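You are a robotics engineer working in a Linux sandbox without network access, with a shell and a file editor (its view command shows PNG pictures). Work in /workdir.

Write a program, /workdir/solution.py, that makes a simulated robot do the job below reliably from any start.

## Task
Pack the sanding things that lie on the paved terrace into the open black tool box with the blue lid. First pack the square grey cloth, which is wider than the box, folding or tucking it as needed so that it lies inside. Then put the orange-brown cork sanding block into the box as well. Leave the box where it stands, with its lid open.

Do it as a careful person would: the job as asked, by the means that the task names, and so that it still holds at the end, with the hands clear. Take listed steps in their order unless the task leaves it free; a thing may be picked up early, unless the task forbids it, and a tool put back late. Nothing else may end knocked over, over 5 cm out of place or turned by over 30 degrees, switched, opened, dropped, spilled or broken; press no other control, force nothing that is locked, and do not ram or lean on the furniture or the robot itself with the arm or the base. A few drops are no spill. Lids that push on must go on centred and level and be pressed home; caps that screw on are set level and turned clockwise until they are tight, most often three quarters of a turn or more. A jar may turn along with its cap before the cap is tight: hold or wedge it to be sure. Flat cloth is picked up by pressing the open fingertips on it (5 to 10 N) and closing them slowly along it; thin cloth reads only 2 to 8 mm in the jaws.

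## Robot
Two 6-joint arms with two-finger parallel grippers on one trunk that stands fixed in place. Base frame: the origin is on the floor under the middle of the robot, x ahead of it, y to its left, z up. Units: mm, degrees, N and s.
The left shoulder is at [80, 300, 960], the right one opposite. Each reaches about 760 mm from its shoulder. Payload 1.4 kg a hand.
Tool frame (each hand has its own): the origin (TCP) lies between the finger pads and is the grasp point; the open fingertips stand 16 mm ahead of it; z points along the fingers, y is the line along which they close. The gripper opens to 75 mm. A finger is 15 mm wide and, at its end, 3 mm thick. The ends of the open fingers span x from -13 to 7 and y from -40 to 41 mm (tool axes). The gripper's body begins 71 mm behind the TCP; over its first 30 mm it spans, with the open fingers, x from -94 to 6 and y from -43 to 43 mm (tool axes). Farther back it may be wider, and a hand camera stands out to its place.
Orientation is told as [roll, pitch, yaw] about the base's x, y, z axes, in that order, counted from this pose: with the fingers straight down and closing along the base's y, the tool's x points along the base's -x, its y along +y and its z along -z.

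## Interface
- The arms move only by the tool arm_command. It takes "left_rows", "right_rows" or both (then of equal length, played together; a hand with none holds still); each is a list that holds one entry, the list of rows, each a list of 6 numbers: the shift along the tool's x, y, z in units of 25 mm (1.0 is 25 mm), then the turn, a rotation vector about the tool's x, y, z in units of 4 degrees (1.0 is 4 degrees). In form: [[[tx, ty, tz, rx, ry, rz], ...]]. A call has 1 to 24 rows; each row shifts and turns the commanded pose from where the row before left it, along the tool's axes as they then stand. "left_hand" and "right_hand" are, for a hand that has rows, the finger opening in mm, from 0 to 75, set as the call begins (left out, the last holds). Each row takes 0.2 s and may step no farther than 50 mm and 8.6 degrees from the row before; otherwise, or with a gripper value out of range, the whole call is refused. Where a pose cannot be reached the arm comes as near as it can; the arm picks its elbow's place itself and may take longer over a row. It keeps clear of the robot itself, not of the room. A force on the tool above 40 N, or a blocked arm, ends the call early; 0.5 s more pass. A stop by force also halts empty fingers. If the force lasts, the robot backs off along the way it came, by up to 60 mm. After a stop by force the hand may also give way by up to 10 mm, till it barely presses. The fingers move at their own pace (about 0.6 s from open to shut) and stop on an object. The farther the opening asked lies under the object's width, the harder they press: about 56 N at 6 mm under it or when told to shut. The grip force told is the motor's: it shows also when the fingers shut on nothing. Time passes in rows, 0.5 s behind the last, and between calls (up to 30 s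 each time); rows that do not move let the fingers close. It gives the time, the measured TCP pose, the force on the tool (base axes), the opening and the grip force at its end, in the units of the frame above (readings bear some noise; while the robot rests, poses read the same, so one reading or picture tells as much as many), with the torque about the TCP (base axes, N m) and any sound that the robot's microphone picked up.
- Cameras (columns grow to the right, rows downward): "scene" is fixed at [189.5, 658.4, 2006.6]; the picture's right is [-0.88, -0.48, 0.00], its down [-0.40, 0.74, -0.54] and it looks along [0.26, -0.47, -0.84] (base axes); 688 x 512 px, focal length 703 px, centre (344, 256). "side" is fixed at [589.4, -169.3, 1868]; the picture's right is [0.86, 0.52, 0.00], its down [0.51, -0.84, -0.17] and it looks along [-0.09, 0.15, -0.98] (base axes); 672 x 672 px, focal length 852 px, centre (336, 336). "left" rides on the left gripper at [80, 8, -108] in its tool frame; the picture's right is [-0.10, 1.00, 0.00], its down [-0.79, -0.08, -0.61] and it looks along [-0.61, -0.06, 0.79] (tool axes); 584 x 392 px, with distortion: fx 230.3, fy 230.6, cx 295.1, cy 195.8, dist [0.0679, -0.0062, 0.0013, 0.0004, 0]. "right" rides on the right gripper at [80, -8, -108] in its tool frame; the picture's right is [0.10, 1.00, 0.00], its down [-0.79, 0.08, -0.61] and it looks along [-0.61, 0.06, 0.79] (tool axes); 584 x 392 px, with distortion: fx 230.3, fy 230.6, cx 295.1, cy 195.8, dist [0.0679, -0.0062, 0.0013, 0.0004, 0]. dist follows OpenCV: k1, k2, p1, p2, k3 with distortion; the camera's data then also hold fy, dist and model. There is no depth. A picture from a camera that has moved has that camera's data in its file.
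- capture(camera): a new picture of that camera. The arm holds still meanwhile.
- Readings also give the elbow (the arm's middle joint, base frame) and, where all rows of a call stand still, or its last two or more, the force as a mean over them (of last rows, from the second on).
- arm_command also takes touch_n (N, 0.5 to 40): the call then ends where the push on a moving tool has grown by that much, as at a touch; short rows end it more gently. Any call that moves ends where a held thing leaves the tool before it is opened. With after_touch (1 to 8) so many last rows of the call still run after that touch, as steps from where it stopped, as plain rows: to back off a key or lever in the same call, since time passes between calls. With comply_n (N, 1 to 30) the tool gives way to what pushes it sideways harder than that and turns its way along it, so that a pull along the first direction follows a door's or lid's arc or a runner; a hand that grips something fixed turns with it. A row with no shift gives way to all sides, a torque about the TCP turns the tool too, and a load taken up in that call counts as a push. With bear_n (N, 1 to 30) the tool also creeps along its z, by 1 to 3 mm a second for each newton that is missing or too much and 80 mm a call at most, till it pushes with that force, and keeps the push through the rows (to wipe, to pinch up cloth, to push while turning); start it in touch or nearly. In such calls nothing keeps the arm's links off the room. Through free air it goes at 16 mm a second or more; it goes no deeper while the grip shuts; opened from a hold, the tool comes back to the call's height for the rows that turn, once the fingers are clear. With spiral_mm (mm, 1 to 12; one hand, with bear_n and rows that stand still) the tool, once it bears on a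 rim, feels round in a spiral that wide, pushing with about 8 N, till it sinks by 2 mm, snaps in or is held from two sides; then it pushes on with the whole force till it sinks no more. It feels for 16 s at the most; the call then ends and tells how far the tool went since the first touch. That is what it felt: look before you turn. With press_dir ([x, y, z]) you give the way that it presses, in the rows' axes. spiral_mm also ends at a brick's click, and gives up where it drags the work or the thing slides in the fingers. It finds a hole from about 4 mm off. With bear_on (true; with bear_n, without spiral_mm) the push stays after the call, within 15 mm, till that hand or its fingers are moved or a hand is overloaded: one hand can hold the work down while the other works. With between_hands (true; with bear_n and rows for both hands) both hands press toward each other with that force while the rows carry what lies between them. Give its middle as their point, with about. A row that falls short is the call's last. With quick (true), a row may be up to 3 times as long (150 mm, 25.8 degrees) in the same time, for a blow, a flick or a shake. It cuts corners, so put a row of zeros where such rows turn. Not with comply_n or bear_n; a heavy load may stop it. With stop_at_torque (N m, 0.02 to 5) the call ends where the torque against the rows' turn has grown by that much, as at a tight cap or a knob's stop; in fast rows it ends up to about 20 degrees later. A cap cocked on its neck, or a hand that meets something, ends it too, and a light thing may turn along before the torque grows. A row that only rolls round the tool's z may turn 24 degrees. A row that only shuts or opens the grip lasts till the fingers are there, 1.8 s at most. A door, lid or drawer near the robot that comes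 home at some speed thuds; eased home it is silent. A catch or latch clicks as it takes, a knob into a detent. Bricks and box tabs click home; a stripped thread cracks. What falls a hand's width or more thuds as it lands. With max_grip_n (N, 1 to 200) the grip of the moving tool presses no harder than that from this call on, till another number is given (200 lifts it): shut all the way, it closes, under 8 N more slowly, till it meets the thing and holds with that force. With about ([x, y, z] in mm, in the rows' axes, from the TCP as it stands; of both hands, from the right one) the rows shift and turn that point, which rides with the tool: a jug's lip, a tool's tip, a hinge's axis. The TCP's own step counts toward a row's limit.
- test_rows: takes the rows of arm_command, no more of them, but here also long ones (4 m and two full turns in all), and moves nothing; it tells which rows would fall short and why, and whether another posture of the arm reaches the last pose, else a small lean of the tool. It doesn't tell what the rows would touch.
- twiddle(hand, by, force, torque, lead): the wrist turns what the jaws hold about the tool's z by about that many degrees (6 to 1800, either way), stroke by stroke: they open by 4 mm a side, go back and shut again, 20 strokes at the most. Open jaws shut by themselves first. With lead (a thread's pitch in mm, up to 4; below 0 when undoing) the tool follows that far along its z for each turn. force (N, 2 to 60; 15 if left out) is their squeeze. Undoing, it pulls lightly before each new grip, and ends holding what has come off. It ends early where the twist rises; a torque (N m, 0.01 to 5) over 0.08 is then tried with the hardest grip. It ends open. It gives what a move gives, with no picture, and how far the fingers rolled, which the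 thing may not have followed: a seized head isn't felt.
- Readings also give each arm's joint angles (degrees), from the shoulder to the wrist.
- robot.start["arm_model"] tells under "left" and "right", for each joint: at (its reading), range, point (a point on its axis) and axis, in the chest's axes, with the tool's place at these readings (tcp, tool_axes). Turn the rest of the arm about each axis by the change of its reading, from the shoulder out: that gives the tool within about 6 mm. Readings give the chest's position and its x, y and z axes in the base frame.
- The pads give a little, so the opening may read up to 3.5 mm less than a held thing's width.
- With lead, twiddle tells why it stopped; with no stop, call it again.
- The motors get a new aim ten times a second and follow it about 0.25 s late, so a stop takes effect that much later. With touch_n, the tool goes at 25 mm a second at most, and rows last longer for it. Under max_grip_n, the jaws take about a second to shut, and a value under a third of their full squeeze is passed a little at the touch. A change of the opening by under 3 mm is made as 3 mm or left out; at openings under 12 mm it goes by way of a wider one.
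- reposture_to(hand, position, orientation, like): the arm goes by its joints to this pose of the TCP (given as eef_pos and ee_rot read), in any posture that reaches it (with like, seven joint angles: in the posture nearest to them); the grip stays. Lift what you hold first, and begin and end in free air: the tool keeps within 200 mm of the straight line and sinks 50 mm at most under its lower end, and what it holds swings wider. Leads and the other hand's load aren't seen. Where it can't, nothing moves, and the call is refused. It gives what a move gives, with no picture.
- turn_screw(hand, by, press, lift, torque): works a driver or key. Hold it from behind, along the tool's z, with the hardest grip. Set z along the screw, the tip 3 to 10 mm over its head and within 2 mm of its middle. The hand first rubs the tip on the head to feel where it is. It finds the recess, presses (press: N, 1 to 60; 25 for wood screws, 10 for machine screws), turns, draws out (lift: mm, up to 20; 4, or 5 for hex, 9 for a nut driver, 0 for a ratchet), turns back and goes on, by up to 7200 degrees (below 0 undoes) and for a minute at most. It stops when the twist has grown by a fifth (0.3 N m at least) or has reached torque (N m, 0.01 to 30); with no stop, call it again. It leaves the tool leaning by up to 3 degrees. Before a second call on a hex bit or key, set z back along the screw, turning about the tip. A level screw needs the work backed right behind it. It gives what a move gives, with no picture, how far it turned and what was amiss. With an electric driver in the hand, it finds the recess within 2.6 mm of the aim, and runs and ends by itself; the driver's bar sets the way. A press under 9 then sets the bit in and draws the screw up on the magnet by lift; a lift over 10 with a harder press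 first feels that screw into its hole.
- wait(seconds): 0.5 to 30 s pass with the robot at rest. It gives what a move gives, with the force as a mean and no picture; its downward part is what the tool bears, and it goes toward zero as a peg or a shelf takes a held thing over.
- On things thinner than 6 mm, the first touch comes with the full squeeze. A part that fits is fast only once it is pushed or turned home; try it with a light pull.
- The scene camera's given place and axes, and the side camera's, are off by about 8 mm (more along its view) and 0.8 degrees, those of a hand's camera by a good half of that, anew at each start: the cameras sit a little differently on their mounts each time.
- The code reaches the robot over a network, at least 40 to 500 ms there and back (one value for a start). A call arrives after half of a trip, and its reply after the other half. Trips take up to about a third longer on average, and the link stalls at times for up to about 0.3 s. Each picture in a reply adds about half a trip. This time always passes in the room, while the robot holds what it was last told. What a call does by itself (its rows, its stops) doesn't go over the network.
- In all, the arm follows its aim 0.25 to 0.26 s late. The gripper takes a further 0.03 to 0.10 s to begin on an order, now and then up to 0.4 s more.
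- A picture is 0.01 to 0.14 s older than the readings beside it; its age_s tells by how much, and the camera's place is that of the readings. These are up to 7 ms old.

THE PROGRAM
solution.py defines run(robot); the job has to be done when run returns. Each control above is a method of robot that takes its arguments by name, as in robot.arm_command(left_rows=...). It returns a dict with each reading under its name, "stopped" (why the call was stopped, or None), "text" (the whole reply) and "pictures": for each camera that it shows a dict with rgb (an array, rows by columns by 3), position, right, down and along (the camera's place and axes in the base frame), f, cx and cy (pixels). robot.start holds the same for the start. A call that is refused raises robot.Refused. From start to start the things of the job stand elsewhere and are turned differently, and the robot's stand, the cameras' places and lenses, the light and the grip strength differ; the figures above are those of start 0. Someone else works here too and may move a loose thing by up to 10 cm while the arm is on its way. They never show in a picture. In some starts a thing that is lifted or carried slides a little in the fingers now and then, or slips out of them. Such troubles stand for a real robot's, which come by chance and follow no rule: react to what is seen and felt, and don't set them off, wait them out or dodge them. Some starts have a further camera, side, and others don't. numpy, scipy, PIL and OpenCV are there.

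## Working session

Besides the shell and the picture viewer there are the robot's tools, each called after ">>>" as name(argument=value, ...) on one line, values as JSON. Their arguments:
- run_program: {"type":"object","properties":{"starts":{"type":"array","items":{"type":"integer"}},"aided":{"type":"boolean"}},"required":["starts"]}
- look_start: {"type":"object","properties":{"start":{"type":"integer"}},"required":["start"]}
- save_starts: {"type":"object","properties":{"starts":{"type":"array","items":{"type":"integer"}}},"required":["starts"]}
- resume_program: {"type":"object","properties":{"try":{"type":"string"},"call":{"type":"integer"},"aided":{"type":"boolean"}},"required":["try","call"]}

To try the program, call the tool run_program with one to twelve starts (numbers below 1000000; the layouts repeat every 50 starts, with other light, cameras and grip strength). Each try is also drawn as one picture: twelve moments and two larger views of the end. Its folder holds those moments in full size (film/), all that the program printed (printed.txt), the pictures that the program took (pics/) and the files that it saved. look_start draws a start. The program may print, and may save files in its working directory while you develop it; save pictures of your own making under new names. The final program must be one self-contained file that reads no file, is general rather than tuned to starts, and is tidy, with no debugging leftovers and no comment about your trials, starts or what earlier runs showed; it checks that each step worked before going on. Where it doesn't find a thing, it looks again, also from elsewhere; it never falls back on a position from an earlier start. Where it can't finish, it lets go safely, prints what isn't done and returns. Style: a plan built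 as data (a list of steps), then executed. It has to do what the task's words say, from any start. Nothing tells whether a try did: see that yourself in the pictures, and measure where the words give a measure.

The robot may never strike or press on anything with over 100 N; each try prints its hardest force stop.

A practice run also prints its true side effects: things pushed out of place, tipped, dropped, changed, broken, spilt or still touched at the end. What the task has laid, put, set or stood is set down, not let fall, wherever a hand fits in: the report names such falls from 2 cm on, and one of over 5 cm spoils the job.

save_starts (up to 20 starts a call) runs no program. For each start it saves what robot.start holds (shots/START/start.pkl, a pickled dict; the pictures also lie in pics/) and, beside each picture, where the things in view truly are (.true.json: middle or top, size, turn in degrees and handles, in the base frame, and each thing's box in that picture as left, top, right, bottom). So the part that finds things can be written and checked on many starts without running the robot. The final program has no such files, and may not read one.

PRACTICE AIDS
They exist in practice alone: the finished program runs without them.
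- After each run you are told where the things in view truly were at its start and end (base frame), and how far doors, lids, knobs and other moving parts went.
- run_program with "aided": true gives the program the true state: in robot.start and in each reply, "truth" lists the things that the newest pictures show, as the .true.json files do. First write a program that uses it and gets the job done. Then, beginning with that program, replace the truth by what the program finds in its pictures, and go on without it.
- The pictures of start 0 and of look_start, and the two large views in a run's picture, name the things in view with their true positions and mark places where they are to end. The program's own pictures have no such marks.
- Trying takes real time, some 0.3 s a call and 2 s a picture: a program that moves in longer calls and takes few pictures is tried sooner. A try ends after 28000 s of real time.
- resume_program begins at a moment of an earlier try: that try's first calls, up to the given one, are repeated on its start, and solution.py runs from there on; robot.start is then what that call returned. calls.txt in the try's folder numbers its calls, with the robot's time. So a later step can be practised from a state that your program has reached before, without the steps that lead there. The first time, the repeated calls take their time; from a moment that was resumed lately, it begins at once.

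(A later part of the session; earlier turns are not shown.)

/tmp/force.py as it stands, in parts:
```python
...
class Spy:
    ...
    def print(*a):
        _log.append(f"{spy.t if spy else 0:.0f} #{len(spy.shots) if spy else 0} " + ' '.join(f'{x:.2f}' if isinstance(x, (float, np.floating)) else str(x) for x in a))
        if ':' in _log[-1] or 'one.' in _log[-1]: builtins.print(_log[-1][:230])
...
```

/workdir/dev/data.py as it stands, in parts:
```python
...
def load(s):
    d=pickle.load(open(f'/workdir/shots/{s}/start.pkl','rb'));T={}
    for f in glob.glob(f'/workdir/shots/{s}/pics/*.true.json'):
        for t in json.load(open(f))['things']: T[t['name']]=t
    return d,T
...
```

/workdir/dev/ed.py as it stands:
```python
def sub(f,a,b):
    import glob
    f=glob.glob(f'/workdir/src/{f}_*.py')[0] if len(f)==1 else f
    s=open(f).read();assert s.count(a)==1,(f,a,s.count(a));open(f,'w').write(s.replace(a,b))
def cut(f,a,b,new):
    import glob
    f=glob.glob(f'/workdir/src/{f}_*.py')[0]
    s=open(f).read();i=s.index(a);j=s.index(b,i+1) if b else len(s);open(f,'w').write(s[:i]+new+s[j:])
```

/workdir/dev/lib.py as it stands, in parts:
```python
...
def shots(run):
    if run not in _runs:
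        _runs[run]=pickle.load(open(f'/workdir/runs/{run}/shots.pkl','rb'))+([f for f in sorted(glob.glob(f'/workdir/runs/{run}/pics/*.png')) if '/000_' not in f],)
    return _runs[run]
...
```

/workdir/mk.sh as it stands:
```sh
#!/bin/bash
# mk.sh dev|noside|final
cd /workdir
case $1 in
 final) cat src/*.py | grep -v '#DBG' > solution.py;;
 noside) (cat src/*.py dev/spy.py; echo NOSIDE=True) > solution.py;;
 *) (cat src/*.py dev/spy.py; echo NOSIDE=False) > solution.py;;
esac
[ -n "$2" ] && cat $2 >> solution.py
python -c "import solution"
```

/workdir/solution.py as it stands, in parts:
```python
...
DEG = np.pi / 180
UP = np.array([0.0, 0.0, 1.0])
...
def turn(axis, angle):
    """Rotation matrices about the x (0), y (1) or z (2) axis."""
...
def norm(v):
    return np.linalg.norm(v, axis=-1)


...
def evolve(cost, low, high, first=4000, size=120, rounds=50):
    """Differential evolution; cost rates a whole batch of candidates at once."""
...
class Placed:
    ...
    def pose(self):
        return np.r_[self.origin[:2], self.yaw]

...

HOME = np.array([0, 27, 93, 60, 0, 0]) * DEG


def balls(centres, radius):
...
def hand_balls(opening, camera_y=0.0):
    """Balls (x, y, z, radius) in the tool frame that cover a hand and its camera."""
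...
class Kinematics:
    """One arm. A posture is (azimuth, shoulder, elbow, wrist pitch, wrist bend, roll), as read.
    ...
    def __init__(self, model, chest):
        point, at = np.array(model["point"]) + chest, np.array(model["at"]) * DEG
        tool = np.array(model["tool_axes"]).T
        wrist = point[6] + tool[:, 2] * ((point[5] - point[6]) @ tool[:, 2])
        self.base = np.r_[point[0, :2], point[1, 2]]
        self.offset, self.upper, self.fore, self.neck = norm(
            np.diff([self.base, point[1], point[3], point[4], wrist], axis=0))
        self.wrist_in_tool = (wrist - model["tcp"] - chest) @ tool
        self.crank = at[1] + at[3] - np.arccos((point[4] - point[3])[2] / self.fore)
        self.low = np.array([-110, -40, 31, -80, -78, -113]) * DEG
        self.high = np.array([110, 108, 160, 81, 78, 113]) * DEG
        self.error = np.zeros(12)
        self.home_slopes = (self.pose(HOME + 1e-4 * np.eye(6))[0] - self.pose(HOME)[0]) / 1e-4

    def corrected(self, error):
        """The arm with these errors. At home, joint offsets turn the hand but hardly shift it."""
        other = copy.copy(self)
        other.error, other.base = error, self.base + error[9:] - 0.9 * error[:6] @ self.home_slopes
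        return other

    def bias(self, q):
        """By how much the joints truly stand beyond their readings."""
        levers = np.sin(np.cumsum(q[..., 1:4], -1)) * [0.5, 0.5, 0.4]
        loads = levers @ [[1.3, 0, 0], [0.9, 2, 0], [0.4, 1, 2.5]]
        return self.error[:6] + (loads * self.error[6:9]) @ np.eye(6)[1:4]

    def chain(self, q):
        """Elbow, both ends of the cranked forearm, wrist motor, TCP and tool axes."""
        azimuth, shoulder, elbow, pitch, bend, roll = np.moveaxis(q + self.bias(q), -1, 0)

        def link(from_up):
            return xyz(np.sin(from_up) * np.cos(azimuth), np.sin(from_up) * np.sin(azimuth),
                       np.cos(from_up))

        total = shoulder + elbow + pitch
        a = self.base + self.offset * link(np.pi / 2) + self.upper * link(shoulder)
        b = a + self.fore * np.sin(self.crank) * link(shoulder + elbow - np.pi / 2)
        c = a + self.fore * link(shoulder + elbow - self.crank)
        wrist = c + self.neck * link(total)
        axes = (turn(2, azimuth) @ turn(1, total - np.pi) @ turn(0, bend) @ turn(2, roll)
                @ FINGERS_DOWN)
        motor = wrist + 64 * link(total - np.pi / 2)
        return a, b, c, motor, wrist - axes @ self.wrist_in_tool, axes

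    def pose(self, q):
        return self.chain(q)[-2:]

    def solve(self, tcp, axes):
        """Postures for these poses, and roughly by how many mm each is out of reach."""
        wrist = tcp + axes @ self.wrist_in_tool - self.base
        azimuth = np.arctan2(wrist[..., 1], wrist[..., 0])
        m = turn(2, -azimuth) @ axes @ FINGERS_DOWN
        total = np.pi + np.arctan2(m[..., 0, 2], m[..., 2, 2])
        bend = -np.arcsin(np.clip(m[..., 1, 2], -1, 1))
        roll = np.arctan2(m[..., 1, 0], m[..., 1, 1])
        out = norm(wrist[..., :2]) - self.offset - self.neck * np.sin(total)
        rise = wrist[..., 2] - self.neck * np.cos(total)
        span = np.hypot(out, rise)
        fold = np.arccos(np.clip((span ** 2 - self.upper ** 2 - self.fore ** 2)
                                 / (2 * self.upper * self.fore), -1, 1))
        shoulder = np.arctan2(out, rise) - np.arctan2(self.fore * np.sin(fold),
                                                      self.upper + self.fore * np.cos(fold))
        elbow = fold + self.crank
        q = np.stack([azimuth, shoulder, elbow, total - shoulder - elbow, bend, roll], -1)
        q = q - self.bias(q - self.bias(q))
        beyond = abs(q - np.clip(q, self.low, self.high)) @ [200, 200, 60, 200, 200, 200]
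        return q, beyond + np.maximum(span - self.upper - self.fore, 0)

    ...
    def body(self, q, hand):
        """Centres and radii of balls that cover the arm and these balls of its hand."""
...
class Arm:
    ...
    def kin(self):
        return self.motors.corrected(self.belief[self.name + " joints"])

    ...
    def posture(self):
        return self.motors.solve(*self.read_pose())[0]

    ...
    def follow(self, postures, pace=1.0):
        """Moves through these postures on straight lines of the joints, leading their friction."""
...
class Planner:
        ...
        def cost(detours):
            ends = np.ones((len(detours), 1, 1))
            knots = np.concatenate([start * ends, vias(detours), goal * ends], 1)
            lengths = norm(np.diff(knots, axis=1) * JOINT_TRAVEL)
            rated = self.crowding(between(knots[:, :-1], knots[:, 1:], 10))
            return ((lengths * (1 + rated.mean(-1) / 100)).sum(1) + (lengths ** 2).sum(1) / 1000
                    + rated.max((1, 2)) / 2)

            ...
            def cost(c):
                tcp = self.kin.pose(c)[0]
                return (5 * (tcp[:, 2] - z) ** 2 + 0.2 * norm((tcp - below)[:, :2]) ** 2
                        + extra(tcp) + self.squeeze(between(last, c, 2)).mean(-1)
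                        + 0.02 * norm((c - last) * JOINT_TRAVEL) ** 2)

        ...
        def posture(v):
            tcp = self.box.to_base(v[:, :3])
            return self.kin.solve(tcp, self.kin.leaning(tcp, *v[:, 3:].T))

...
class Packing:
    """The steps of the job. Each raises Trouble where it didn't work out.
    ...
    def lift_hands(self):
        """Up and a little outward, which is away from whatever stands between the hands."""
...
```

```bash
cd /workdir && grep -v "settle\|look\|TRUE" runs/030_start226/log.txt | grep "GOT" | sed 's/.*]] //' | sed -n 9,20p; cat > dev/t_self.py <<'E'
import sys, glob, pickle; sys.path.insert(0, '/workdir')
from solution import *
np.set_printoptions(precision=1, suppress=True, linewidth=200)
st = pickle.load(open('/workdir/runs/030_start226/shots.pkl', 'rb'))[0]
K = {n: Kinematics(st['arm_model'][n], np.array(st['chest position'])) for n in ('left', 'right')}
print(st['arm_model']['right']['range'])
def gap(n, q):
    c, r = K[n].body(q, hand_balls(75, 8 if n == 'left' else -8))
    return (norm(c[6:15] - c[-1]) - r[6:15] - r[-1]).min()
rows = []
for f in sorted(glob.glob('/workdir/runs/*/moves.pkl')):
    for n, step, qs, q0, q1 in pickle.load(open(f, 'rb')):
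        rows.append((min(gap(n, q) for q in qs[1:]), gap(n, qs[-1]), gap(n, q1), abs(qs[-1] - q1).max() / DEG, f.split('/')[3], n, step, qs[-1] / DEG, q1 / DEG))
print(len(rows))
g = np.array([r[:4] for r in rows])
for lo in range(-20, 70, 5):
    m = (g[:, 1] >= lo) & (g[:, 1] < lo + 5)
    if m.any(): print(lo, m.sum(), 'missed', (g[m, 3] > 1.8).sum(), 'max', g[m, 3].max().round(1), 'got gap', g[m, 2].min().round(), g[m, 2].max().round())
for r in sorted([r for r in rows if '030_' not in r[4]], key=lambda r: r[1])[:12]: print(np.array(r[:4]), r[4], r[5], r[6][:12], r[7][3:], r[8][3:])
print('other misses')
for r in sorted([r for r in rows if '030_' not in r[4] and r[4] > '017' and r[3] > 3 ], key=lambda r: -r[3])[:16]: print(np.array(r[:4]), r[4], r[5], r[6][:16], r[7], r[8] - r[7])
E
python dev/t_self.py
```

```text
[-5.3 42.  40.1 81.3 -0.7  7. ] 1.21 GOT [-5.5, 41.9, 0.0, 41.4, 77.0, 91.2, -6.3]
[-5.6 53.4 45.2 79.3 -0.3  9.3] 1.21 GOT [-5.7, 53.0, 0.0, 45.3, 75.6, 90.5, -9.1]
[-5.3 40.7 40.5 81.1 -1.3  7.6] 0.71 GOT [-5.3, 41.9, 0.0, 40.7, 76.6, 91.2, -7.9]
[ 20.2  42.8  31.   78.8   5.6 -18.4] 1.00 GOT [19.7, 43.5, 0.0, 29.4, 73.8, 84.7, 17.9]
[ 20.4  41.6  31.5  79.2   4.4 -16. ] 0.95 GOT [20.1, 43.5, 0.0, 31.3, 74.4, 85.6, 16.3]
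[ 21.4  60.6  31.   81.    0.4 -18.1] 0.87 GOT [21.2, 59.9, 0.0, 31.3, 71.8, 89.7, 17.6]
[ 19.5  42.9  31.   78.7   6.2 -18.8] 0.63 GOT [19.7, 43.3, 0.0, 30.9, 74.7, 84.2, 18.9]
[ 19.8  41.7  30.6  79.3   6.8 -16.3] 0.38 GOT [19.8, 41.8, 0.0, 31.8, 75.3, 83.7, 16.8]
[ 21.3  60.7  31.   81.    1.1 -17.1] 0.85 GOT [21.1, 59.7, 0.0, 31.3, 71.4, 88.9, 16.7]
[ 19.7  42.8  31.   78.7   5.8 -16.4] 0.23 GOT [20.1, 43.3, 0.0, 29.5, 73.4, 84.5, 16.7]
[ 19.5  41.8  31.4  79.4   7.4 -16.4] 0.57 GOT [19.7, 42.5, 0.0, 31.8, 75.7, 83.1, 16.6]
[ 21.5  61.1  31.   81.    1.3 -16.5] 0.75 GOT [21.4, 60.2, 0.0, 32.1, 72.1, 88.6, 16.1]
[[-148.0, 173.0], [-88.0, 118.0], [0.0, 0.0], [2.0, 175.0], [-88.0, 88.0], [2.0, 178.0], [-118.0, 118.0]]
4568
15 1 missed 0 max 0.5 got gap 17.0 17.0
25 3 missed 0 max 1.0 got gap 28.0 30.0
30 13 missed 2 max 2.3 got gap 31.0 36.0
35 29 missed 1 max 2.4 got gap 34.0 41.0
40 21 missed 0 max 1.3 got gap 41.0 46.0
45 14 missed 1 max 2.9 got gap 45.0 51.0
50 13 missed 1 max 2.4 got gap 51.0 55.0
55 15 missed 1 max 12.7 got gap 54.0 61.0
60 22 missed 0 max 0.8 got gap 61.0 65.0
65 24 missed 0 max 1.8 got gap 65.0 70.0
[16.1 16.1 16.7  0.5] 015_start7 right look at the  [ 80.8  75.3 -62.9] [ 81.3  74.8 -62.4]
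[27.4 27.4 28.2  1. ] 019_start137 left calibrate th [ 81.3 -66.8  61. ] [ 80.6 -66.3  61.1]
[28.2 28.2 28.7  0.6] 019_start137 right look at the  [ 80.6  63.2 -49. ] [ 81.   62.7 -48.4]
[29.4 29.4 30.   0.7] 015_start47 right calibrate th [ 81.3  65.1 -60.2] [ 81.9  64.5 -59.6]
[30.4 30.4 31.2  0.6] 010_start2 right calibrate th [ 69.9  71.4 -85.5] [ 69.7  70.8 -85.3]
[32.1 32.1 33.1  1.3] 025_start24 right calibrate th [ 77.4  69.5 -78.9] [ 76.5  68.8 -79. ]
[32.7 32.7 33.8  0.9] 019_start131 right calibrate th [  80.9   78.4 -113.3] [  80.4   77.5 -113.6]
[32.7 32.7 32.4  1.8] 019_start133 right calibrate th [  81.2   78.4 -113.3] [  83.    77.7 -111.5]
[32.7 32.7 31.9  2.3] 023_start33 right calibrate th [  81.3   78.4 -113.3] [  83.5   77.8 -111. ]
[33.1 33.1 33.4  0.7] 020_start102 left calibrate th [ 80.7 -77.9 113.3] [ 81.2 -77.2 112.7]
[13.5 33.8 33.4  1. ] 018_start109 left look for the [ 81.  -71.9  97.5] [ 81.8 -72.1  96.6]
[34.1 34.1 34.9  0.7] 009_start11 left calibrate th [ 81.  -76.6 112.8] [ 80.3 -76.1 113.2]
other misses
[93.2 93.2 97.8  5. ] 020_start117 left reach for the cl [15.  51.7 30.6 73.6  3.2 -3.6] [ 0.5 -2.6  5.  -3.2  0.2 -0.7]
[89.7 89.7 94.3  4.8] 018_start121 left reach for the cl [11.1 51.8 30.6 75.8 -0.4  2.6] [ 0.3 -2.5  4.8 -2.8  0.3 -0.7]
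[101.1 106.7 103.3   4.8] 020_start148 left reach for the cl [ 9.3 53.6 30.6 64.2  0.2  2. ] [ 0.5  1.8 -4.8  2.5  0.1 -0.4]
[ 99.2 114.6 111.2   4.7] 019_start131 left lift the cloth [11.1 28.  31.  56.2 -0.8 -0.9] [-0.1  3.  -4.7  3.5  0.   0.2]
[83.9 84.4 79.   4.2] 020_start145 right carry the block  [ 27.2  45.3  30.6  79.5   9.6 -26.1] [-0.5  1.9 -4.2  2.9 -0.1  0.5]
[86.8 86.8 90.3  3.8] 023_start32 right slide the block  [ 3.  52.  30.5 77.4  0.6 -0.2] [-0.1 -2.5  3.8 -1.9 -0.3 -0.5]
[114.  117.8 116.9   3.8] 018_start122 left lower the cloth  [-26.9  66.   31.   62.8   2.1 -53.8] [-0.3  1.5 -3.8  1.4  0.9  0.1]
[103.7 106.4 108.6   3.3] 020_start141 right grip the block [ -8.1  65.7  32.5  71.   -4.8 -29.3] [-0.2 -1.9  3.3 -1.9  0.2  0.4]
[ 97.5 106.8 107.6   3.3] 019_start127 left reach for the cl [ 9.  53.9 30.6 64.2 -0.2 -0.2] [ 0.4 -2.1  3.3 -0.9  0.5 -0.4]
[100.2 100.2 100.6   3.3] 020_start117 left look for the clo [-26.4  34.2  31.   71.2  18.6 -97.4] [ 0.2 -0.9  3.3 -1.4 -0.4  0.2]
[147.4 150.1 151.2   3.2] 019_start134 left lower the cloth  [  -9.2   38.7   31.4   44.6  -75.6 -113.3] [0.4 0.6 2.1 1.2 0.7 3.2]
[87.5 87.5 89.7  3.2] 020_start117 right calibrate the ar [ 39.1  14.9  43.   79.7   8.6 -31.7] [-0.2 -0.6  3.2 -1.8 -0.1  0.3]
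[113.  135.5 135.1   3.1] 018_start8 right carry the block  [10.2 50.6 31.  59.6 42.1 32.6] [-0.2 -2.   3.1 -1.3 -0.7 -0.7]
[115.5 120.5 119.8   3.1] 020_start144 left lower the cloth  [-19.2  65.6  31.   68.4  -1.2 -63.1] [-0.3 -2.7  3.1 -2.7  0.8  0.2]
[90.9 90.9 93.4  3.1] 018_start118 left reach for the cl [ 5.1 49.8 33.8 75.2 -1.3  1.8] [ 0.1 -1.4  3.1 -1.6  0.6 -0.2]
[132.4 132.4 132.3   3.1] 018_start120 right carry the block  [  31.8   48.7   30.6   62.   -15.7 -112.9] [ 0.1 -0.3  3.1 -1.1  0.1  0.5]
```

```bash
cd /workdir && cat > dev/t_self2.py <<'E'
import sys, glob, pickle; sys.path.insert(0, '/workdir')
from solution import *
np.set_printoptions(precision=1, suppress=True, linewidth=200)
st, shots = pickle.load(open('/workdir/runs/030_start226/shots.pkl', 'rb'))
for i in (4, 5, 6, 7, 8, 11, 12, 13):
    cam, step, p, b, rd, tr = shots[i]
    e = b['mean'][b['slots']['right joints']]
    r = rd[1]
    print(i, step[:10], e[:9] / DEG, r['right_joint angles'], r['right_ft_force'], r['right_ft_torque'])
for n, step, qs, q0, q1 in pickle.load(open('/workdir/runs/030_start226/moves.pkl', 'rb'))[:18]:
    if n == 'right': print(step[:10], qs[-1] / DEG, (q1 - qs[-1]) / DEG)
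print('pitch >= 76 wanted, by |roll| and |bend|')
rows = []
for f in sorted(glob.glob('/workdir/runs/*/moves.pkl')):
    for n, step, qs, q0, q1 in pickle.load(open(f, 'rb')):
        if qs[-1][3] > 76 * DEG and '030_' not in f and abs(qs[-1][5]) < 35 * DEG and abs(qs[-1][4]) < 20 * DEG: rows.append((f.split('/')[3], n, qs[-1][3:] / DEG, round((q1 - qs[-1])[3] / DEG, 1)))
print(len(rows), np.percentile([r[3] for r in rows], [0, 5, 25, 50, 75, 100]))
for r in sorted(rows, key=lambda r: r[3])[:6]: print(r)
print([r[3] for r in rows if r[2][0] > 80 and abs(r[2][2]) < 15])
E
python dev/t_self2.py | sed 's/np.float64//g'
```

```text
4 find the b [ 0.  -0.9  0.9  0.4  0.   0.   1.  -0.3  0.7] [-10.4, 10.1, 0.0, 80.9, 72.1, 94.0, -0.8] [-0.9, 0.0, 0.0] [0.06, -0.08, -0.01]
5 calibrate  [-0.3 -0.8  1.   3.8 -0.5 -3.3  1.  -0.2  0.7] [27.9, 1.3, 0.0, 61.6, 80.7, 96.0, 56.5] [-1.9, -3.0, -7.0] [0.02, -0.13, 0.07]
6 calibrate  [-0.2 -0.9  1.   5.1  0.6 -3.7  1.  -0.3  0.8] [16.2, 7.0, 0.0, 51.7, 69.1, 94.5, -59.3] [3.4, 0.6, 6.2] [0.02, 0.12, -0.07]
7 choose a g [ 0.1 -0.9  1.   5.1  0.6 -4.1  1.  -0.3  0.7] [-9.4, 21.9, 0.0, 78.2, 60.1, 93.2, -3.7] [4.1, -0.2, 3.0] [0.03, 0.08, 0.03]
8 grip the b [ 0.1 -1.   1.   5.4  0.5 -4.   0.9 -0.3  0.7] [-5.5, 55.6, 0.0, 40.5, 73.9, 91.1, -7.4] [9.8, -0.5, 1.2] [0.0, -0.01, 0.04]
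11 find the b [ 0.1 -1.1  1.   5.7  0.4 -4.   0.8 -0.3  0.7] [-9.1, 9.3, 0.0, 80.7, 69.6, 94.7, -4.4] [1.0, 0.0, 1.3] [0.09, 0.05, -0.04]
12 choose a g [ 0.1 -1.1  1.   5.7  0.4 -4.1  0.8 -0.3  0.7] [-9.4, 20.8, 0.0, 80.1, 58.9, 93.2, -3.3] [-8.3, 1.4, -3.8] [-0.08, -0.04, 0.02]
13 grip the b [ 0.1 -1.   1.   5.7  0.3 -4.1  0.8 -0.4  0.7] [-4.9, 55.1, 0.0, 40.1, 74.2, 92.1, -7.3] [4.9, 0.4, -0.5] [-0.02, 0.0, -0.02]
lift the h [-7.5 23.8 79.6 76.  -0.3  0.3] [ 0.3  0.6  0.5 -0.1 -0.   0.3]
find the b [-7.1 18.6 74.5 80.3 -0.6  0.5] [ 0.2  0.5  0.7 -0.3  0.  -0. ]
find the b [-75.2  -8.6 100.4  57.7   0.1  -0.1] [ 0.5  0.3 -0.2  0.2  0.2  0.2]
find the b [-10.   10.9  80.2  72.8  -4.4   1.2] [-0.4 -0.8  0.8 -0.7  0.5 -0.4]
calibrate  [ 28.    1.   60.6  81.3  -5.8 -56.9] [-0.1  0.2  1.1 -0.7 -0.2  0.3]
calibrate  [15.9  6.8 52.4 68.5 -4.4 59.4] [ 0.3  0.  -0.5  0.5 -0.2 -0.2]
choose a g [-9.7 22.5 78.6 59.8 -3.2  3.5] [ 0.3 -0.6 -0.4  0.2 -0.1  0.2]
reach for  [-5.2 43.7 36.5 81.3 -1.5  6.3] [-0.3 -0.6  1.1 -5.7 -0.4 -0.4]
reach for  [-5.6 55.5 40.5 81.  -0.8  7.6] [ 0.1  0.   0.1 -7.2 -0.3 -0.2]
find the b [-5.3 46.3 31.  76.8 -1.3  9. ] [ 0.   3.6 -2.1 -5.7  0.1  0.2]
find the b [-75.2  -8.6 100.5  57.7   0.2  -0.3] [ 0.2  0.5 -1.   0.3  0.2  0.2]
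find the b [-8.7  9.6 80.5 69.8 -5.1  4.5] [-0.3 -0.4  0.3 -0.3  0.3 -0.1]
choose a g [-9.2 21.4 79.6 59.  -2.9  2.9] [-0.2 -0.7  0.6 -0.1 -0.3  0.4]
reach for  [-4.4 44.1 36.4 81.4 -2.9  7. ] [-0.2 -1.   2.2 -5.5 -0.3 -0.5]
reach for  [-4.8 55.9 40.4 81.  -2.   7.3] [-0.1 -0.9 -0.  -6.9 -0.1  0. ]
pitch >= 76 wanted, by |roll| and |bend|
673 [-1.9 -0.7 -0.4 -0.2  0.   2.9]
('019_start139', 'left', array([76.1, -0.3, -1.3]), (-1.9))
('023_start32', 'right', array([77.4,  0.6, -0.2]), (-1.9))
('020_start117', 'right', array([ 79.7,   8.6, -31.7]), (-1.8))
('009_start24', 'left', array([79.5, -2.1,  1.3]), (-1.3))
('010_start24', 'left', array([79.4, -1.3,  2.4]), (-1.3))
('015_start47', 'left', array([77.4,  4.6, -1.7]), (-1.3))
[(0.0), (-0.6), (-0.1), (-0.3), (-0.1), (-0.5), (-0.1), (-0.2), (-0.1), (-0.3), (-0.2), (-0.5), (-0.1), (2.4), (-0.2), (1.6), (-0.1), (-0.0), (-0.3), (-0.5), (-0.4), (0.1), (-0.4), (0.1), (-0.2), (-0.3), (-0.1), (-0.1), (-0.9), (-0.5), (-0.3), (-0.3), (-0.2), (-0.7), (-0.2), (-0.2), (-0.3), (-0.1), (-0.4), (-0.3), (-0.1), (-0.1), (-0.5), (0.2), (1.9), (-0.0), (-0.8), (-0.0), (-0.2), (-0.9), (-0.4), (-0.0), (-0.2), (-0.1), (-0.1), (-0.1), (0.1), (-0.5), (-0.0), (0.1), (-0.1), (-0.4), (-0.1), (-0.3), (-0.6), (-0.1), (0.6), (0.1), (-0.3), (-0.3), (0.3), (-0.1), (-0.1), (0.1), (-0.3), (-0.8), (-0.1), (-0.2), (-0.3), (-0.2), (-0.2), (1.8), (0.7), (-0.2), (-0.2), (-0.0), (0.2), (-0.2), (-0.1), (-0.1), (-0.3), (-0.9), (-0.3), (-0.5), (0.1), (-0.4), (-0.0), (-0.4), (0.0), (-0.2), (0.0), (0.2), (-0.6), (-0.1), (-0.2), (-0.2), (-0.7), (-0.6), (-0.2), (-0.1), (-0.1), (-0.5), (-0.2), (-0.1), (-0.2), (-0.3), (0.3), (-1.2), (1.4), (0.1), (-0.1), (-0.3), (0.6), (-0.2), (0.1), (0.1), (-0.5), (0.3), (0.3), (-0.1), (-0.2), (-0.4), (0.1), (-0.1), (-0.4), (-0.3), (0.0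), (-0.5), (-0.4), (-0.3), (-0.2), (-0.1), (0.1), (0.1), (0.0)]
```

```bash
cd /workdir && cat > dev/t_self3.py <<'E'
import sys, glob, pickle, os; sys.path.insert(0, '/workdir')
from solution import *
np.set_printoptions(precision=1, suppress=True, linewidth=200)
rows = []; errs = []
for d in sorted(glob.glob('/workdir/runs/0*')):
    if d.split('/')[3] < '018' or not os.path.exists(d + '/moves.pkl'): continue
    st, shots = pickle.load(open(d + '/shots.pkl', 'rb'))
    b = shots[-1][3]
    M = {n: Kinematics(st['arm_model'][n], np.array(st['chest position'])) for n in ('left', 'right')}
    K = {n: M[n].corrected(b['mean'][b['slots'][n + ' joints']]) for n in M}
    errs += [K[n].error[3] / DEG for n in K]
    for n, step, qs, q0, q1 in pickle.load(open(d + '/moves.pkl', 'rb')):
        want, short = M[n].solve(*K[n].pose(qs[-1])); got = M[n].solve(*K[n].pose(q1))[0]
        rows.append((d.split('/')[3], n, step[:14], qs[-1] / DEG, (q1 - qs[-1]) / DEG, want / DEG, got / DEG, K[n].error[3] / DEG, norm(M[n].pose(qs[-1])[0] - M[n].pose(q1)[0])))
pickle.dump(rows, open('/workdir/dev/true_rows.pkl', 'wb'))
print('crank', M['left'].crank / DEG, 'pitch errors', np.percentile(errs, [0, 5, 50, 95, 100]))
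for r in [r for r in rows if r[0][:3] == '030' and r[4][3] < -3][::2]: print(r[3][1:4], r[4][1:4], 'true wanted', r[5][1:4], 'true got', r[6][1:4])
o = [r for r in rows if r[0][:3] != '030']
print('max true got', np.max([r[6] for r in o], 0), 'min', np.min([r[6] for r in o], 0))
print('by true wanted elbow')
e = np.array([r[5][2] for r in o]); m = np.array([r[8] for r in o])
for lo in (10, 16, 20, 24, 28, 32, 36, 40):
    k = (e >= lo) & (e < lo + (6 if lo == 10 else 4))
    if k.any(): print(lo, k.sum(), np.percentile(m[k], [50, 90, 100]))
E
python dev/t_self3.py
```

```text
crank 13.777145899590444 pitch errors [-4.4 -2.8  0.4  3.6  6. ]
[43.7 36.5 81.3] [-0.6  1.1 -5.7] true wanted [56.5 13.7 97.8] true got [56.4 13.7 92.7]
[46.3 31.  76.8] [ 3.6 -2.1 -5.7] true wanted [56.5 13.7 90.4] true got [59.  13.7 83.8]
[55.9 40.4 81. ] [-0.9 -0.  -6.9] true wanted [70.1 13.7 99.8] true got [69.2 13.7 92.9]
[42.  40.1 81.3] [ 0.1  1.  -4.2] true wanted [56.5 13.7 99.6] true got [57.  13.7 95.9]
[40.7 40.5 81.1] [ 1.1  0.3 -4.6] true wanted [55.5 13.7 99.5] true got [56.7 13.7 95.1]
[41.6 31.5 79.2] [ 1.7  0.3 -5.1] true wanted [51.9 13.7 93.3] true got [53.6 13.7 88.5]
[41.7 30.6 79.3] [-0.   1.3 -4.1] true wanted [51.6 13.7 93.1] true got [52.2 13.7 89.7]
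[41.8 31.4 79.4] [ 0.7  0.4 -3.7] true wanted [52.  13.7 93.6] true got [52.9 13.7 90.1]
[42.8 31.  78.7] [ 1.8 -1.3 -5.4] true wanted [52.8 13.7 92.6] true got [54.  13.7 86.6]
[41.9 31.  79.3] [ 1.4 -1.4 -5.4] true wanted [51.9 13.7 93.3] true got [52.6 13.7 87.2]
[40.9 41.  81.3] [ 0.4  0.3 -4.7] true wanted [ 56.   13.7 100. ] true got [56.5 13.7 95.5]
max true got [ 79.   78.6 123.5  95.8  79.  118. ] min [ -78.2  -11.6   13.7  -11.5  -79.6 -118.5]
by true wanted elbow
10 178 [ 5.1 10.5 26.6]
16 29 [ 6.3 12.5 15.3]
20 54 [ 5.9 11.  14.9]
24 96 [ 5.8 11.3 16. ]
28 209 [ 5.7 11.  21.5]
32 192 [ 5.4 10.7 19.1]
36 222 [ 5.   9.4 13.8]
40 196 [ 5.7 10.  14.9]
```

```bash
cd /workdir && python - <<'E'
import pickle, numpy as np, collections
np.set_printoptions(precision=1, suppress=True, linewidth=200)
rows = pickle.load(open('dev/true_rows.pkl', 'rb'))
by = collections.defaultdict(list)
for r in rows:
    if r[7] > 1.8: by[(round(float(r[7]), 1), r[0], r[1])].append(r)
for k in sorted(by)[::-1]:
    c = [r for r in by[k] if r[3][2] < 62 and r[3][3] > 88 - 3.3 * k[0]]
    if c:
        r = max(c, key=lambda r: r[3][3] - 0.2 * r[3][2]); w = min(c, key=lambda r: r[4][3])
        print(k, len(c), r[3][1:4], r[4][3].round(1), '| worst', w[3][1:4], w[4][3].round(1))
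print([k for k in sorted(by)[::-1][:10]])
E
sed -n '/def corrected/,/return other/p' src/b_kinematics.py; grep -n "\.high\|\.low" src/*.py
```

```text
(6.0, '030_start226', 'right') 34 [61.1 31.  81. ] -9.1 | worst [61.1 31.  81. ] -9.1
(5.1, '019_start133', 'right') 3 [45.5 35.2 79.3] -0.1 | worst [ 8.  59.9 79.5] -0.2
(4.4, '026_start152', 'right') 3 [16.5 60.1 81.3] 0.1 | worst [16.3 60.1 81. ] -0.3
(4.2, '020_start102', 'right') 2 [17.8 61.  81.3] -0.2 | worst [17.8 61.  81.3] -0.2
(4.1, '020_start117', 'left') 5 [48.1 31.  78.7] -1.6 | worst [48.1 31.  78.7] -1.6
(3.6, '019_start132', 'left') 2 [28.6 42.4 76.6] -0.3 | worst [28.6 42.4 76.6] -0.3
(3.5, '018_start106', 'right') 1 [12.2 49.  81.2] -0.4 | worst [12.2 49.  81.2] -0.4
(3.1, '026_start182', 'left') 1 [ 9.3 51.1 81.3] 0.1 | worst [ 9.3 51.1 81.3] 0.1
(3.1, '026_start180', 'right') 10 [48.1 33.5 81.3] 0.4 | worst [33.6 52.  81.4] -0.3
(3.1, '020_start143', 'right') 2 [48.3 30.6 79.6] -0.6 | worst [48.3 30.6 79.6] -0.6
(3.0, '019_start131', 'right') 2 [30.2 40.7 81.3] -0.2 | worst [30.2 40.7 81.3] -0.2
(2.9, '020_start105', 'left') 2 [47.8 31.  79.6] -1.0 | worst [47.8 31.  79.6] -1.0
(2.9, '018_start120', 'right') 7 [65.6 31.8 81.7] -0.5 | worst [49.4 30.6 80.7] -1.2
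(2.8, '026_start175', 'right') 2 [34.1 35.4 78.9] -0.3 | worst [34.1 35.4 78.9] -0.3
(2.8, '026_start158', 'right') 2 [51.2 30.6 80.7] -0.4 | worst [51.2 30.6 80.7] -0.4
(2.8, '018_start8', 'right') 4 [50.3 30.6 80.9] -0.9 | worst [50.3 30.6 80.9] -0.9
(2.8, '018_start30', 'right') 3 [48.4 30.6 79.4] -0.7 | worst [48.4 30.6 79.4] -0.7
(2.7, '026_start155', 'left') 1 [47.6 31.  79.4] -1.4 | worst [47.6 31.  79.4] -1.4
(2.7, '019_start125', 'right') 4 [37.6 31.1 80.9] -0.4 | worst [37.6 31.1 80.9] -0.4
(2.6, '023_start8', 'right') 2 [15.2 36.2 80.3] -0.0 | worst [24.  43.4 81.3] -0.3
(2.4, '018_start118', 'left') 1 [16.9 44.6 81.3] 0.3 | worst [16.9 44.6 81.3] 0.3
(2.2, '026_start158', 'left') 1 [55.6 47.2 81.3] 0.9 | worst [55.6 47.2 81.3] 0.9
(2.2, '020_start143', 'left') 1 [43.7 32.9 81. ] -0.4 | worst [43.7 32.9 81. ] -0.4
(2.2, '019_start139', 'left') 2 [30.5 38.8 81.1] 0.1 | worst [30.5 38.8 81.1] 0.1
[(6.0, '030_start226', 'right'), (5.1, '019_start133', 'right'), (4.4, '026_start152', 'right'), (4.2, '020_start102', 'right'), (4.1, '020_start117', 'left'), (4.0, '023_start33', 'right'), (3.6, '019_start132', 'left'), (3.5, '018_start106', 'right'), (3.1, '026_start182', 'left'), (3.1, '026_start180', 'right')]
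    def corrected(self, error):
        """The arm with these errors. At home, joint offsets turn the hand but hardly shift it."""
        other = copy.copy(self)
        other.error, other.base = error, self.base + error[9:] - 0.9 * error[:6] @ self.home_slopes
        return other
src/b_kinematics.py:56:        self.low = np.array([-110, -40, 31, -80, -78, -113]) * DEG
src/b_kinematics.py:57:        self.high = np.array([110, 108, 160, 81, 78, 113]) * DEG
src/b_kinematics.py:112:        beyond = abs(q - np.clip(q, self.low, self.high)) @ [200, 200, 60, 200, 200, 200]
src/h_plan.py:80:        q = np.clip(q, self.kin.low, self.kin.high)
src/h_plan.py:81:        return evolve(cost, np.maximum(q - span, self.kin.low), np.minimum(q + span, self.kin.high),
src/h_plan.py:89:            return np.clip(line[:2] + detours.reshape(-1, 2, 6), self.kin.low, self.kin.high)
src/j_steps.py:30:            arm.follow(np.clip(goal, arm.kin.low, arm.kin.high), 0.5)
src/j_steps.py:280:    Step("lower the cloth into the box", Packing.lower_cloth, "lift the cloth"),
src/j_steps.py:293:    Step("set the block down in the box", Packing.lower_block, "lift the block"),
```

```bash
cd /workdir && cat > dev/t_self4.py <<'E'
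import sys, glob, pickle, os; sys.path.insert(0, '/workdir')
from solution import *
np.set_printoptions(precision=1, suppress=True, linewidth=200)
q = np.array([48, 35, 78, 0, 0, 0])[[3, 0, 1, 2, 4, 5]] * DEG
for d, n in (('030_start226', 'right'), ('019_start133', 'right'), ('026_start152', 'right'), ('020_start117', 'left'), ('018_start120', 'right'), ('026_start180', 'right')):
    st, shots = pickle.load(open(f'/workdir/runs/{d}/shots.pkl', 'rb')); b = shots[-1][3]
    M = Kinematics(st['arm_model'][n], np.array(st['chest position'])); K = M.corrected(b['mean'][b['slots'][n + ' joints']])
    print(d, K.error[:9] / DEG, K.error[9:], K.bias(q)[1:4] / DEG, K.pose(q)[0] - M.pose(q)[0])
    if '133' in d:
        for m, step, qs, q0, q1 in pickle.load(open(f'/workdir/runs/{d}/moves.pkl', 'rb')):
            if m == n and qs[-1][3] > 70 * DEG and qs[-1][2] < 55 * DEG: print('   ', step, qs[-1] / DEG, (q1 - qs[-1]) / DEG)
E
python dev/t_self4.py
```

```text
030_start226 [ 0.1 -1.   0.9  6.   0.2 -4.1  0.8 -0.4  0.6] [-2.4 -0.8  4.1] [-0.2  0.5  6.2] [-4. -0. -5.]
019_start133 [ 0.3 -1.2  0.5  5.1 -2.3  3.5  0.5 -0.5  0.6] [-2.6 -0.9  0. ] [-0.7 -0.1  5.3] [-5.  -0.9 -4.2]
    calibrate the arm for the block [42.8  9.8 51.3 71.3 -9.9 82.9] [-0.  -0.4  0.4  0.3  0.1 -0.6]
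    look at the packed box [  3.3  45.5  35.2  79.3  27.1 -17.6] [ 0.1  0.9 -0.7 -0.1  0.6  0.4]
026_start152 [-0.7 -0.4  0.8  4.4  0.9  1.1  1.1 -0.2  0.8] [-2.2 -1.1  6.7] [0.7 0.5 4.7] [-3.2 -2.9 -6. ]
020_start117 [ 0.1 -1.1  0.9  4.1 -3.3  4.1  0.9 -0.5  0.8] [-1.5  0.6  1.9] [-0.2  0.4  4.4] [-2.5 -0.4 -5.5]
018_start120 [-0.1 -1.1  0.9  2.9  2.  -0.4  0.6 -0.4  0.7] [-1.4 -1.9  3.8] [-0.6  0.4  3.2] [-2.  -1.6  0.2]
026_start180 [-0.1 -0.7  0.8  3.1 -0.5  1.6  0.5 -0.3  0.6] [-1.3 -2.2  1.3] [-0.2  0.4  3.3] [-1.7 -2.8 -3.9]
```

```bash
cd /workdir && cat > dev/probe_pitch.py <<'E'

def run(robot):
    job = Packing(robot); job.lift_hands()
    for arm in job.scene.arms:
        arm.follow(np.array([[40 * arm.side, 0, 90, 65, 0, 0], [80 * arm.side, 0, 90, 65, 0, 0]]) * DEG)
        out = []
        for s, e, bend, roll in ((20, 60, 0, 0), (42, 36, 0, 0), (42, 36, 0, 70), (50, 55, 0, 0), (60, 33, 0, 0), (60, 33, 30, 0)):
            for p in (60, 81):
                try: arm.follow(np.array([80 * arm.side, s, e, p, bend * arm.side, roll]) * DEG, 0.7)
                except Trouble as t: pass
            out.append(round(float(arm.posture()[1:4].sum() / DEG - s - e), 1))
        builtins.print(arm.name, out)
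E
(cat dev/final_v1.py; echo "import builtins"; cat dev/probe_pitch.py) > solution.py; python -c "import solution"
```

```text
(no output)
```

>>> run_program(starts=[226,133,152,117], aided=true)

```text
start 226: the program ran to its end; ended at 80 s after 29 calls; force stops 0; side effects: none; picture: runs/031_start226/film.png
truly, at the start (base frame, mm): rag middle [609.0, 389.0, 803.0], its own corners [[747.0, 524.0, 803.0], [483.0, 528.0, 804.0], [476.0, 261.0, 803.0], [740.0, 258.0, 804.0]], 100% lying open; tool box middle [604.0, -111.0, 861.0], turned 0.0 degrees; sanding block middle [506.0, -346.0, 815.0], turned -180.0 degrees; tool box lid middle [604.0, 64.0, 1017.0], turned to 105.0 degrees (shut 0.0, open 105.0); started screw middle [770.0, -353.0, 845.0], turned -90.0 degrees; brown screw box left flap middle [798.0, 414.0, 910.0], turned to 6.0 degrees (shut 0.0, open 110.0); short batten middle [813.0, -353.0, 827.0], turned 0.0 degrees; pointed picket middle [769.0, -516.0, 809.0], turned -90.0 degrees
truly, at the end (base frame, mm): rag middle [609.0, 389.0, 803.0], its own corners [[747.0, 524.0, 803.0], [483.0, 528.0, 804.0], [476.0, 261.0, 803.0], [740.0, 258.0, 804.0]], 100% lying open; tool box middle [604.0, -111.0, 861.0], turned 0.0 degrees; sanding block middle [506.0, -346.0, 815.0], turned -180.0 degrees
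truly, parts that move: tool box lid turns from 0 (shut) to 105 (open) degrees: 105 at the start, 105 to 105 on the way, 105 at the end; brown screw box left flap turns from 0 (shut) to 110 (open) degrees: 6 at the start, 6 to 6 on the way, 6 at the end
left [80.9, 81.4, 81.6, 81.3, 81.5, 81.2]
right [80.9, 81.6, 81.0, 81.0, 79.5, 76.2]

start 133: the program ran to its end; ended at 75 s after 28 calls; force stops 0; side effects: none; picture: runs/031_start133/film.png
truly, at the start (base frame, mm): rag middle [609.0, 389.0, 803.0], its own corners [[747.0, 524.0, 803.0], [483.0, 528.0, 804.0], [476.0, 261.0, 803.0], [740.0, 258.0, 804.0]], 100% lying open; tool box middle [607.0, 37.0, 861.0], turned 83.0 degrees; sanding block middle [632.0, -278.0, 815.0], turned -137.0 degrees; tool box lid middle [434.0, 57.0, 1017.0], turned to 105.0 degrees (shut 0.0, open 105.0); started screw middle [770.0, -353.0, 845.0], turned -90.0 degrees; short batten middle [813.0, -353.0, 827.0], turned 0.0 degrees; pointed picket middle [769.0, -516.0, 809.0], turned -90.0 degrees
truly, at the end (base frame, mm): rag middle [609.0, 389.0, 803.0], its own corners [[747.0, 524.0, 803.0], [483.0, 528.0, 804.0], [476.0, 261.0, 803.0], [740.0, 258.0, 804.0]], 100% lying open; tool box middle [607.0, 37.0, 861.0], turned 83.0 degrees; sanding block middle [632.0, -278.0, 815.0], turned -137.0 degrees
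truly, parts that move: tool box lid turns from 0 (shut) to 105 (open) degrees: 105 at the start, 105 to 105 on the way, 105 at the end
left [81.1, 80.6, 81.3, 81.2, 81.5, 81.6]
right [81.5, 81.0, 80.8, 81.6, 82.0, 81.4]

start 152: the program ran to its end; ended at 82 s after 28 calls; force stops 0; side effects: none; picture: runs/031_start152/film.png
truly, at the start (base frame, mm): rag middle [609.0, 339.0, 803.0], its own corners [[747.0, 474.0, 803.0], [483.0, 478.0, 804.0], [476.0, 211.0, 803.0], [740.0, 208.0, 804.0]], 100% lying open; tool box middle [622.0, -54.0, 861.0], turned 97.0 degrees; sanding block middle [507.0, -351.0, 815.0], turned -116.0 degrees; tool box lid middle [449.0, -75.0, 1017.0], turned to 105.0 degrees (shut 0.0, open 105.0); started screw middle [770.0, -403.0, 845.0], turned -90.0 degrees; brown screw box left flap middle [798.0, 364.0, 910.0], turned to 6.0 degrees (shut 0.0, open 110.0); pointed picket middle [769.0, -566.0, 809.0], turned -90.0 degrees; short batten middle [813.0, -403.0, 827.0], turned 0.0 degrees
truly, at the end (base frame, mm): rag middle [609.0, 339.0, 803.0], its own corners [[747.0, 474.0, 803.0], [483.0, 478.0, 804.0], [476.0, 211.0, 803.0], [740.0, 208.0, 804.0]], 100% lying open; tool box middle [622.0, -54.0, 861.0], turned 97.0 degrees; sanding block middle [507.0, -351.0, 815.0], turned -116.0 degrees
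truly, parts that move: tool box lid turns from 0 (shut) to 105 (open) degrees: 105 at the start, 105 to 105 on the way, 105 at the end; brown screw box left flap turns from 0 (shut) to 110 (open) degrees: 6 at the start, 6 to 6 on the way, 6 at the end
left [81.7, 81.8, 80.8, 81.4, 81.5, 81.7]
right [81.6, 81.3, 81.4, 81.1, 81.9, 81.7]

start 117: the program ran to its end; ended at 73 s after 29 calls; force stops 0; side effects: none; picture: runs/031_start117/film.png
truly, at the start (base frame, mm): rag middle [559.0, 439.0, 803.0], its own corners [[697.0, 574.0, 803.0], [433.0, 578.0, 804.0], [426.0, 311.0, 803.0], [690.0, 308.0, 804.0]], 100% lying open; tool box middle [570.0, 70.0, 861.0], turned -90.0 degrees; sanding block middle [582.0, -202.0, 815.0], turned 94.0 degrees; started screw middle [720.0, -303.0, 845.0], turned -90.0 degrees; pointed picket middle [719.0, -466.0, 809.0], turned -90.0 degrees; short batten middle [763.0, -303.0, 827.0], turned 0.0 degrees; brown screw box left flap middle [748.0, 464.0, 910.0], turned to 6.0 degrees (shut 0.0, open 110.0); started screw middle [808.0, -303.0, 845.0], turned -90.0 degrees; brown screw box lock tab middle [803.0, 413.0, 912.0], turned to 22.0 degrees (shut -89.0, open 110.0); tool box lid middle [745.0, 70.0, 1017.0], turned to 105.0 degrees (shut 0.0, open 105.0); brown screw box middle [813.0, 442.0, 854.0], turned -18.0 degrees; wood chip middle [827.0, 353.0, 801.0], turned -40.0 degrees; pointed picket middle [808.0, -466.0, 809.0], turned -90.0 degrees
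truly, at the end (base frame, mm): rag middle [559.0, 439.0, 803.0], its own corners [[697.0, 574.0, 803.0], [433.0, 578.0, 804.0], [426.0, 311.0, 803.0], [690.0, 308.0, 804.0]], 100% lying open; tool box middle [570.0, 70.0, 861.0], turned -90.0 degrees; sanding block middle [582.0, -202.0, 815.0], turned 94.0 degrees
truly, parts that move: brown screw box left flap turns from 0 (shut) to 110 (open) degrees: 6 at the start, 6 to 6 on the way, 6 at the end; brown screw box lock tab turns from -89 (shut) to 110 (open) degrees: 22 at the start, 22 to 22 on the way, 22 at the end; tool box lid turns from 0 (shut) to 105 (open) degrees: 105 at the start, 105 to 105 on the way, 105 at the end
left [81.0, 81.9, 81.3, 81.3, 82.3, 77.3]
right [80.9, 81.7, 81.2, 81.0, 81.6, 80.8]
```

```bash
cd /workdir && cp dev/final_v1.py solution.py
```

```text
(no output)
```

```bash
cd /workdir && cat > dev/t_self5.py <<'E'
import sys, glob, pickle, os; sys.path.insert(0, '/workdir')
from solution import *
np.set_printoptions(precision=1, suppress=True, linewidth=200)
def true_pitch(K, M, q, w):
    shift = K.base - M.base - (1 - w) * K.error[9:]
    fold = q[2] - K.crank
    line = turn(2, q[0]) @ turn(1, q[1] + fold / 2) @ UP
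    return (q[3] + K.bias(q)[3] + line @ shift / (K.upper * np.hypot(np.sin(fold), 0.1))) / DEG
rows = []
for d in sorted(glob.glob('/workdir/runs/0*')):
    if d.split('/')[3] < '018' or not os.path.exists(d + '/moves.pkl'): continue
    st, shots = pickle.load(open(d + '/shots.pkl', 'rb')); b = shots[-1][3]
    M = {n: Kinematics(st['arm_model'][n], np.array(st['chest position'])) for n in ('left', 'right')}
    K = {n: M[n].corrected(b['mean'][b['slots'][n + ' joints']]) for n in M}
    for n, step, qs, q0, q1 in pickle.load(open(d + '/moves.pkl', 'rb')):
        rows.append([d.split('/')[3] > '030', (q1 - qs[-1])[1:4].sum() / DEG] + [true_pitch(K[n], M[n], q, w) for w in (0, 1) for q in (qs[-1], q1)])
r = np.array(rows); stuck = (r[:, 0] > 0) & (r[:, 1] < -2)
for k in (2, 4):
    print('stuck at', r[stuck, k + 1].mean().round(1), r[stuck, k + 1].std().round(2), r[stuck, k + 1].min().round(1), stuck.sum())
    for lo in (78, 82, 85, 88, 91):
        m = (r[:, 0] == 0) & (r[:, k] >= lo) & (r[:, k] < lo + (3 if lo < 91 else 30))
        if m.any(): print('  others wanted', lo, m.sum(), 'tool pitch miss', np.percentile(r[m, 1], [0, 10, 50]))
E
python dev/t_self5.py
```

```text
stuck at 90.9 0.53 90.1 22
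  others wanted 78 236 tool pitch miss [-1.8 -0.6  0.5]
  others wanted 82 131 tool pitch miss [-1.5 -0.7  0.2]
  others wanted 85 69 tool pitch miss [-1.6 -0.8  0. ]
  others wanted 88 32 tool pitch miss [-1.9 -0.8 -0.3]
  others wanted 91 8 tool pitch miss [-0.7 -0.5 -0.4]
stuck at 91.1 0.63 89.8 22
  others wanted 78 260 tool pitch miss [-1.7 -0.6  0.5]
  others wanted 82 117 tool pitch miss [-1.5 -0.7  0. ]
  others wanted 85 79 tool pitch miss [-1.6 -0.8  0.2]
  others wanted 88 39 tool pitch miss [-1.9 -0.8 -0.2]
  others wanted 91 3 tool pitch miss [-0.5 -0.5 -0.4]
```

```bash
cd /workdir && python - <<'E'
import sys; sys.path.insert(0, 'dev')
from ed import sub
sub('b', '''HOME = np.array([0, 27, 93, 60, 0, 0]) * DEG
''', '''HOME = np.array([0, 27, 93, 60, 0, 0]) * DEG
WRIST_STOP = 88 * DEG
''')
sub('b', "        self.error = np.zeros(12)\n", "        self.error, self.shift = np.zeros(12), np.zeros(3)\n")
sub('b', "        other.error, other.base = error, self.base + error[9:] - 0.9 * error[:6] @ self.home_slopes\n",
 "        other.error, other.shift = error, error[9:] - 0.9 * error[:6] @ self.home_slopes\n        other.base = self.base + other.shift\n")
sub('b', '''    def chain(self, q):
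''', '''    def past_stop(self, q):
        """By how much the wrist truly pitches past its stop; at full stretch the shift adds."""
        fold = q[..., 2] - self.crank
        line = (turn(2, q[..., 0]) @ turn(1, q[..., 1] + fold / 2))[..., 2]
        stretch = line @ self.shift / (self.upper * np.hypot(np.sin(fold), 0.1))
        return np.maximum((q + self.bias(q))[..., 3] + stretch - WRIST_STOP, 0)

    def chain(self, q):
''')
sub('b', "        return q, beyond + np.maximum(span - self.upper - self.fore, 0)", "        return q, beyond + 200 * self.past_stop(q) + np.maximum(span - self.upper - self.fore, 0)")
sub('h', '''        q = np.clip(q, self.kin.low, self.kin.high)
        return evolve(cost, np.maximum(q - span, self.kin.low), np.minimum(q + span, self.kin.high),
                      **effort)[0]
''', '''        kin, q = self.kin, np.clip(q, self.kin.low, self.kin.high)
        return evolve(lambda c: cost(c) + 2e6 * kin.past_stop(c) ** 2,
                      np.maximum(q - span, kin.low), np.minimum(q + span, kin.high), **effort)[0]
''')
from PIL import Image
ims = [Image.open(f'runs/029_start234/pics/{n}.png').convert('RGB') for n in ('114_right', '116_side', '117_scene')]
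out = Image.new('RGB', (584 + 420 + 564, 420)); out.paste(ims[0], (0, 0)); out.paste(ims[1].resize((420, 420)), (584, 0)); out.paste(ims[2].resize((564, 420)), (1004, 0)); out.save('pics/r234.jpg', quality=90)
E
./mk.sh final; awk 'length > 100' solution.py
```

```text
(no output)
```

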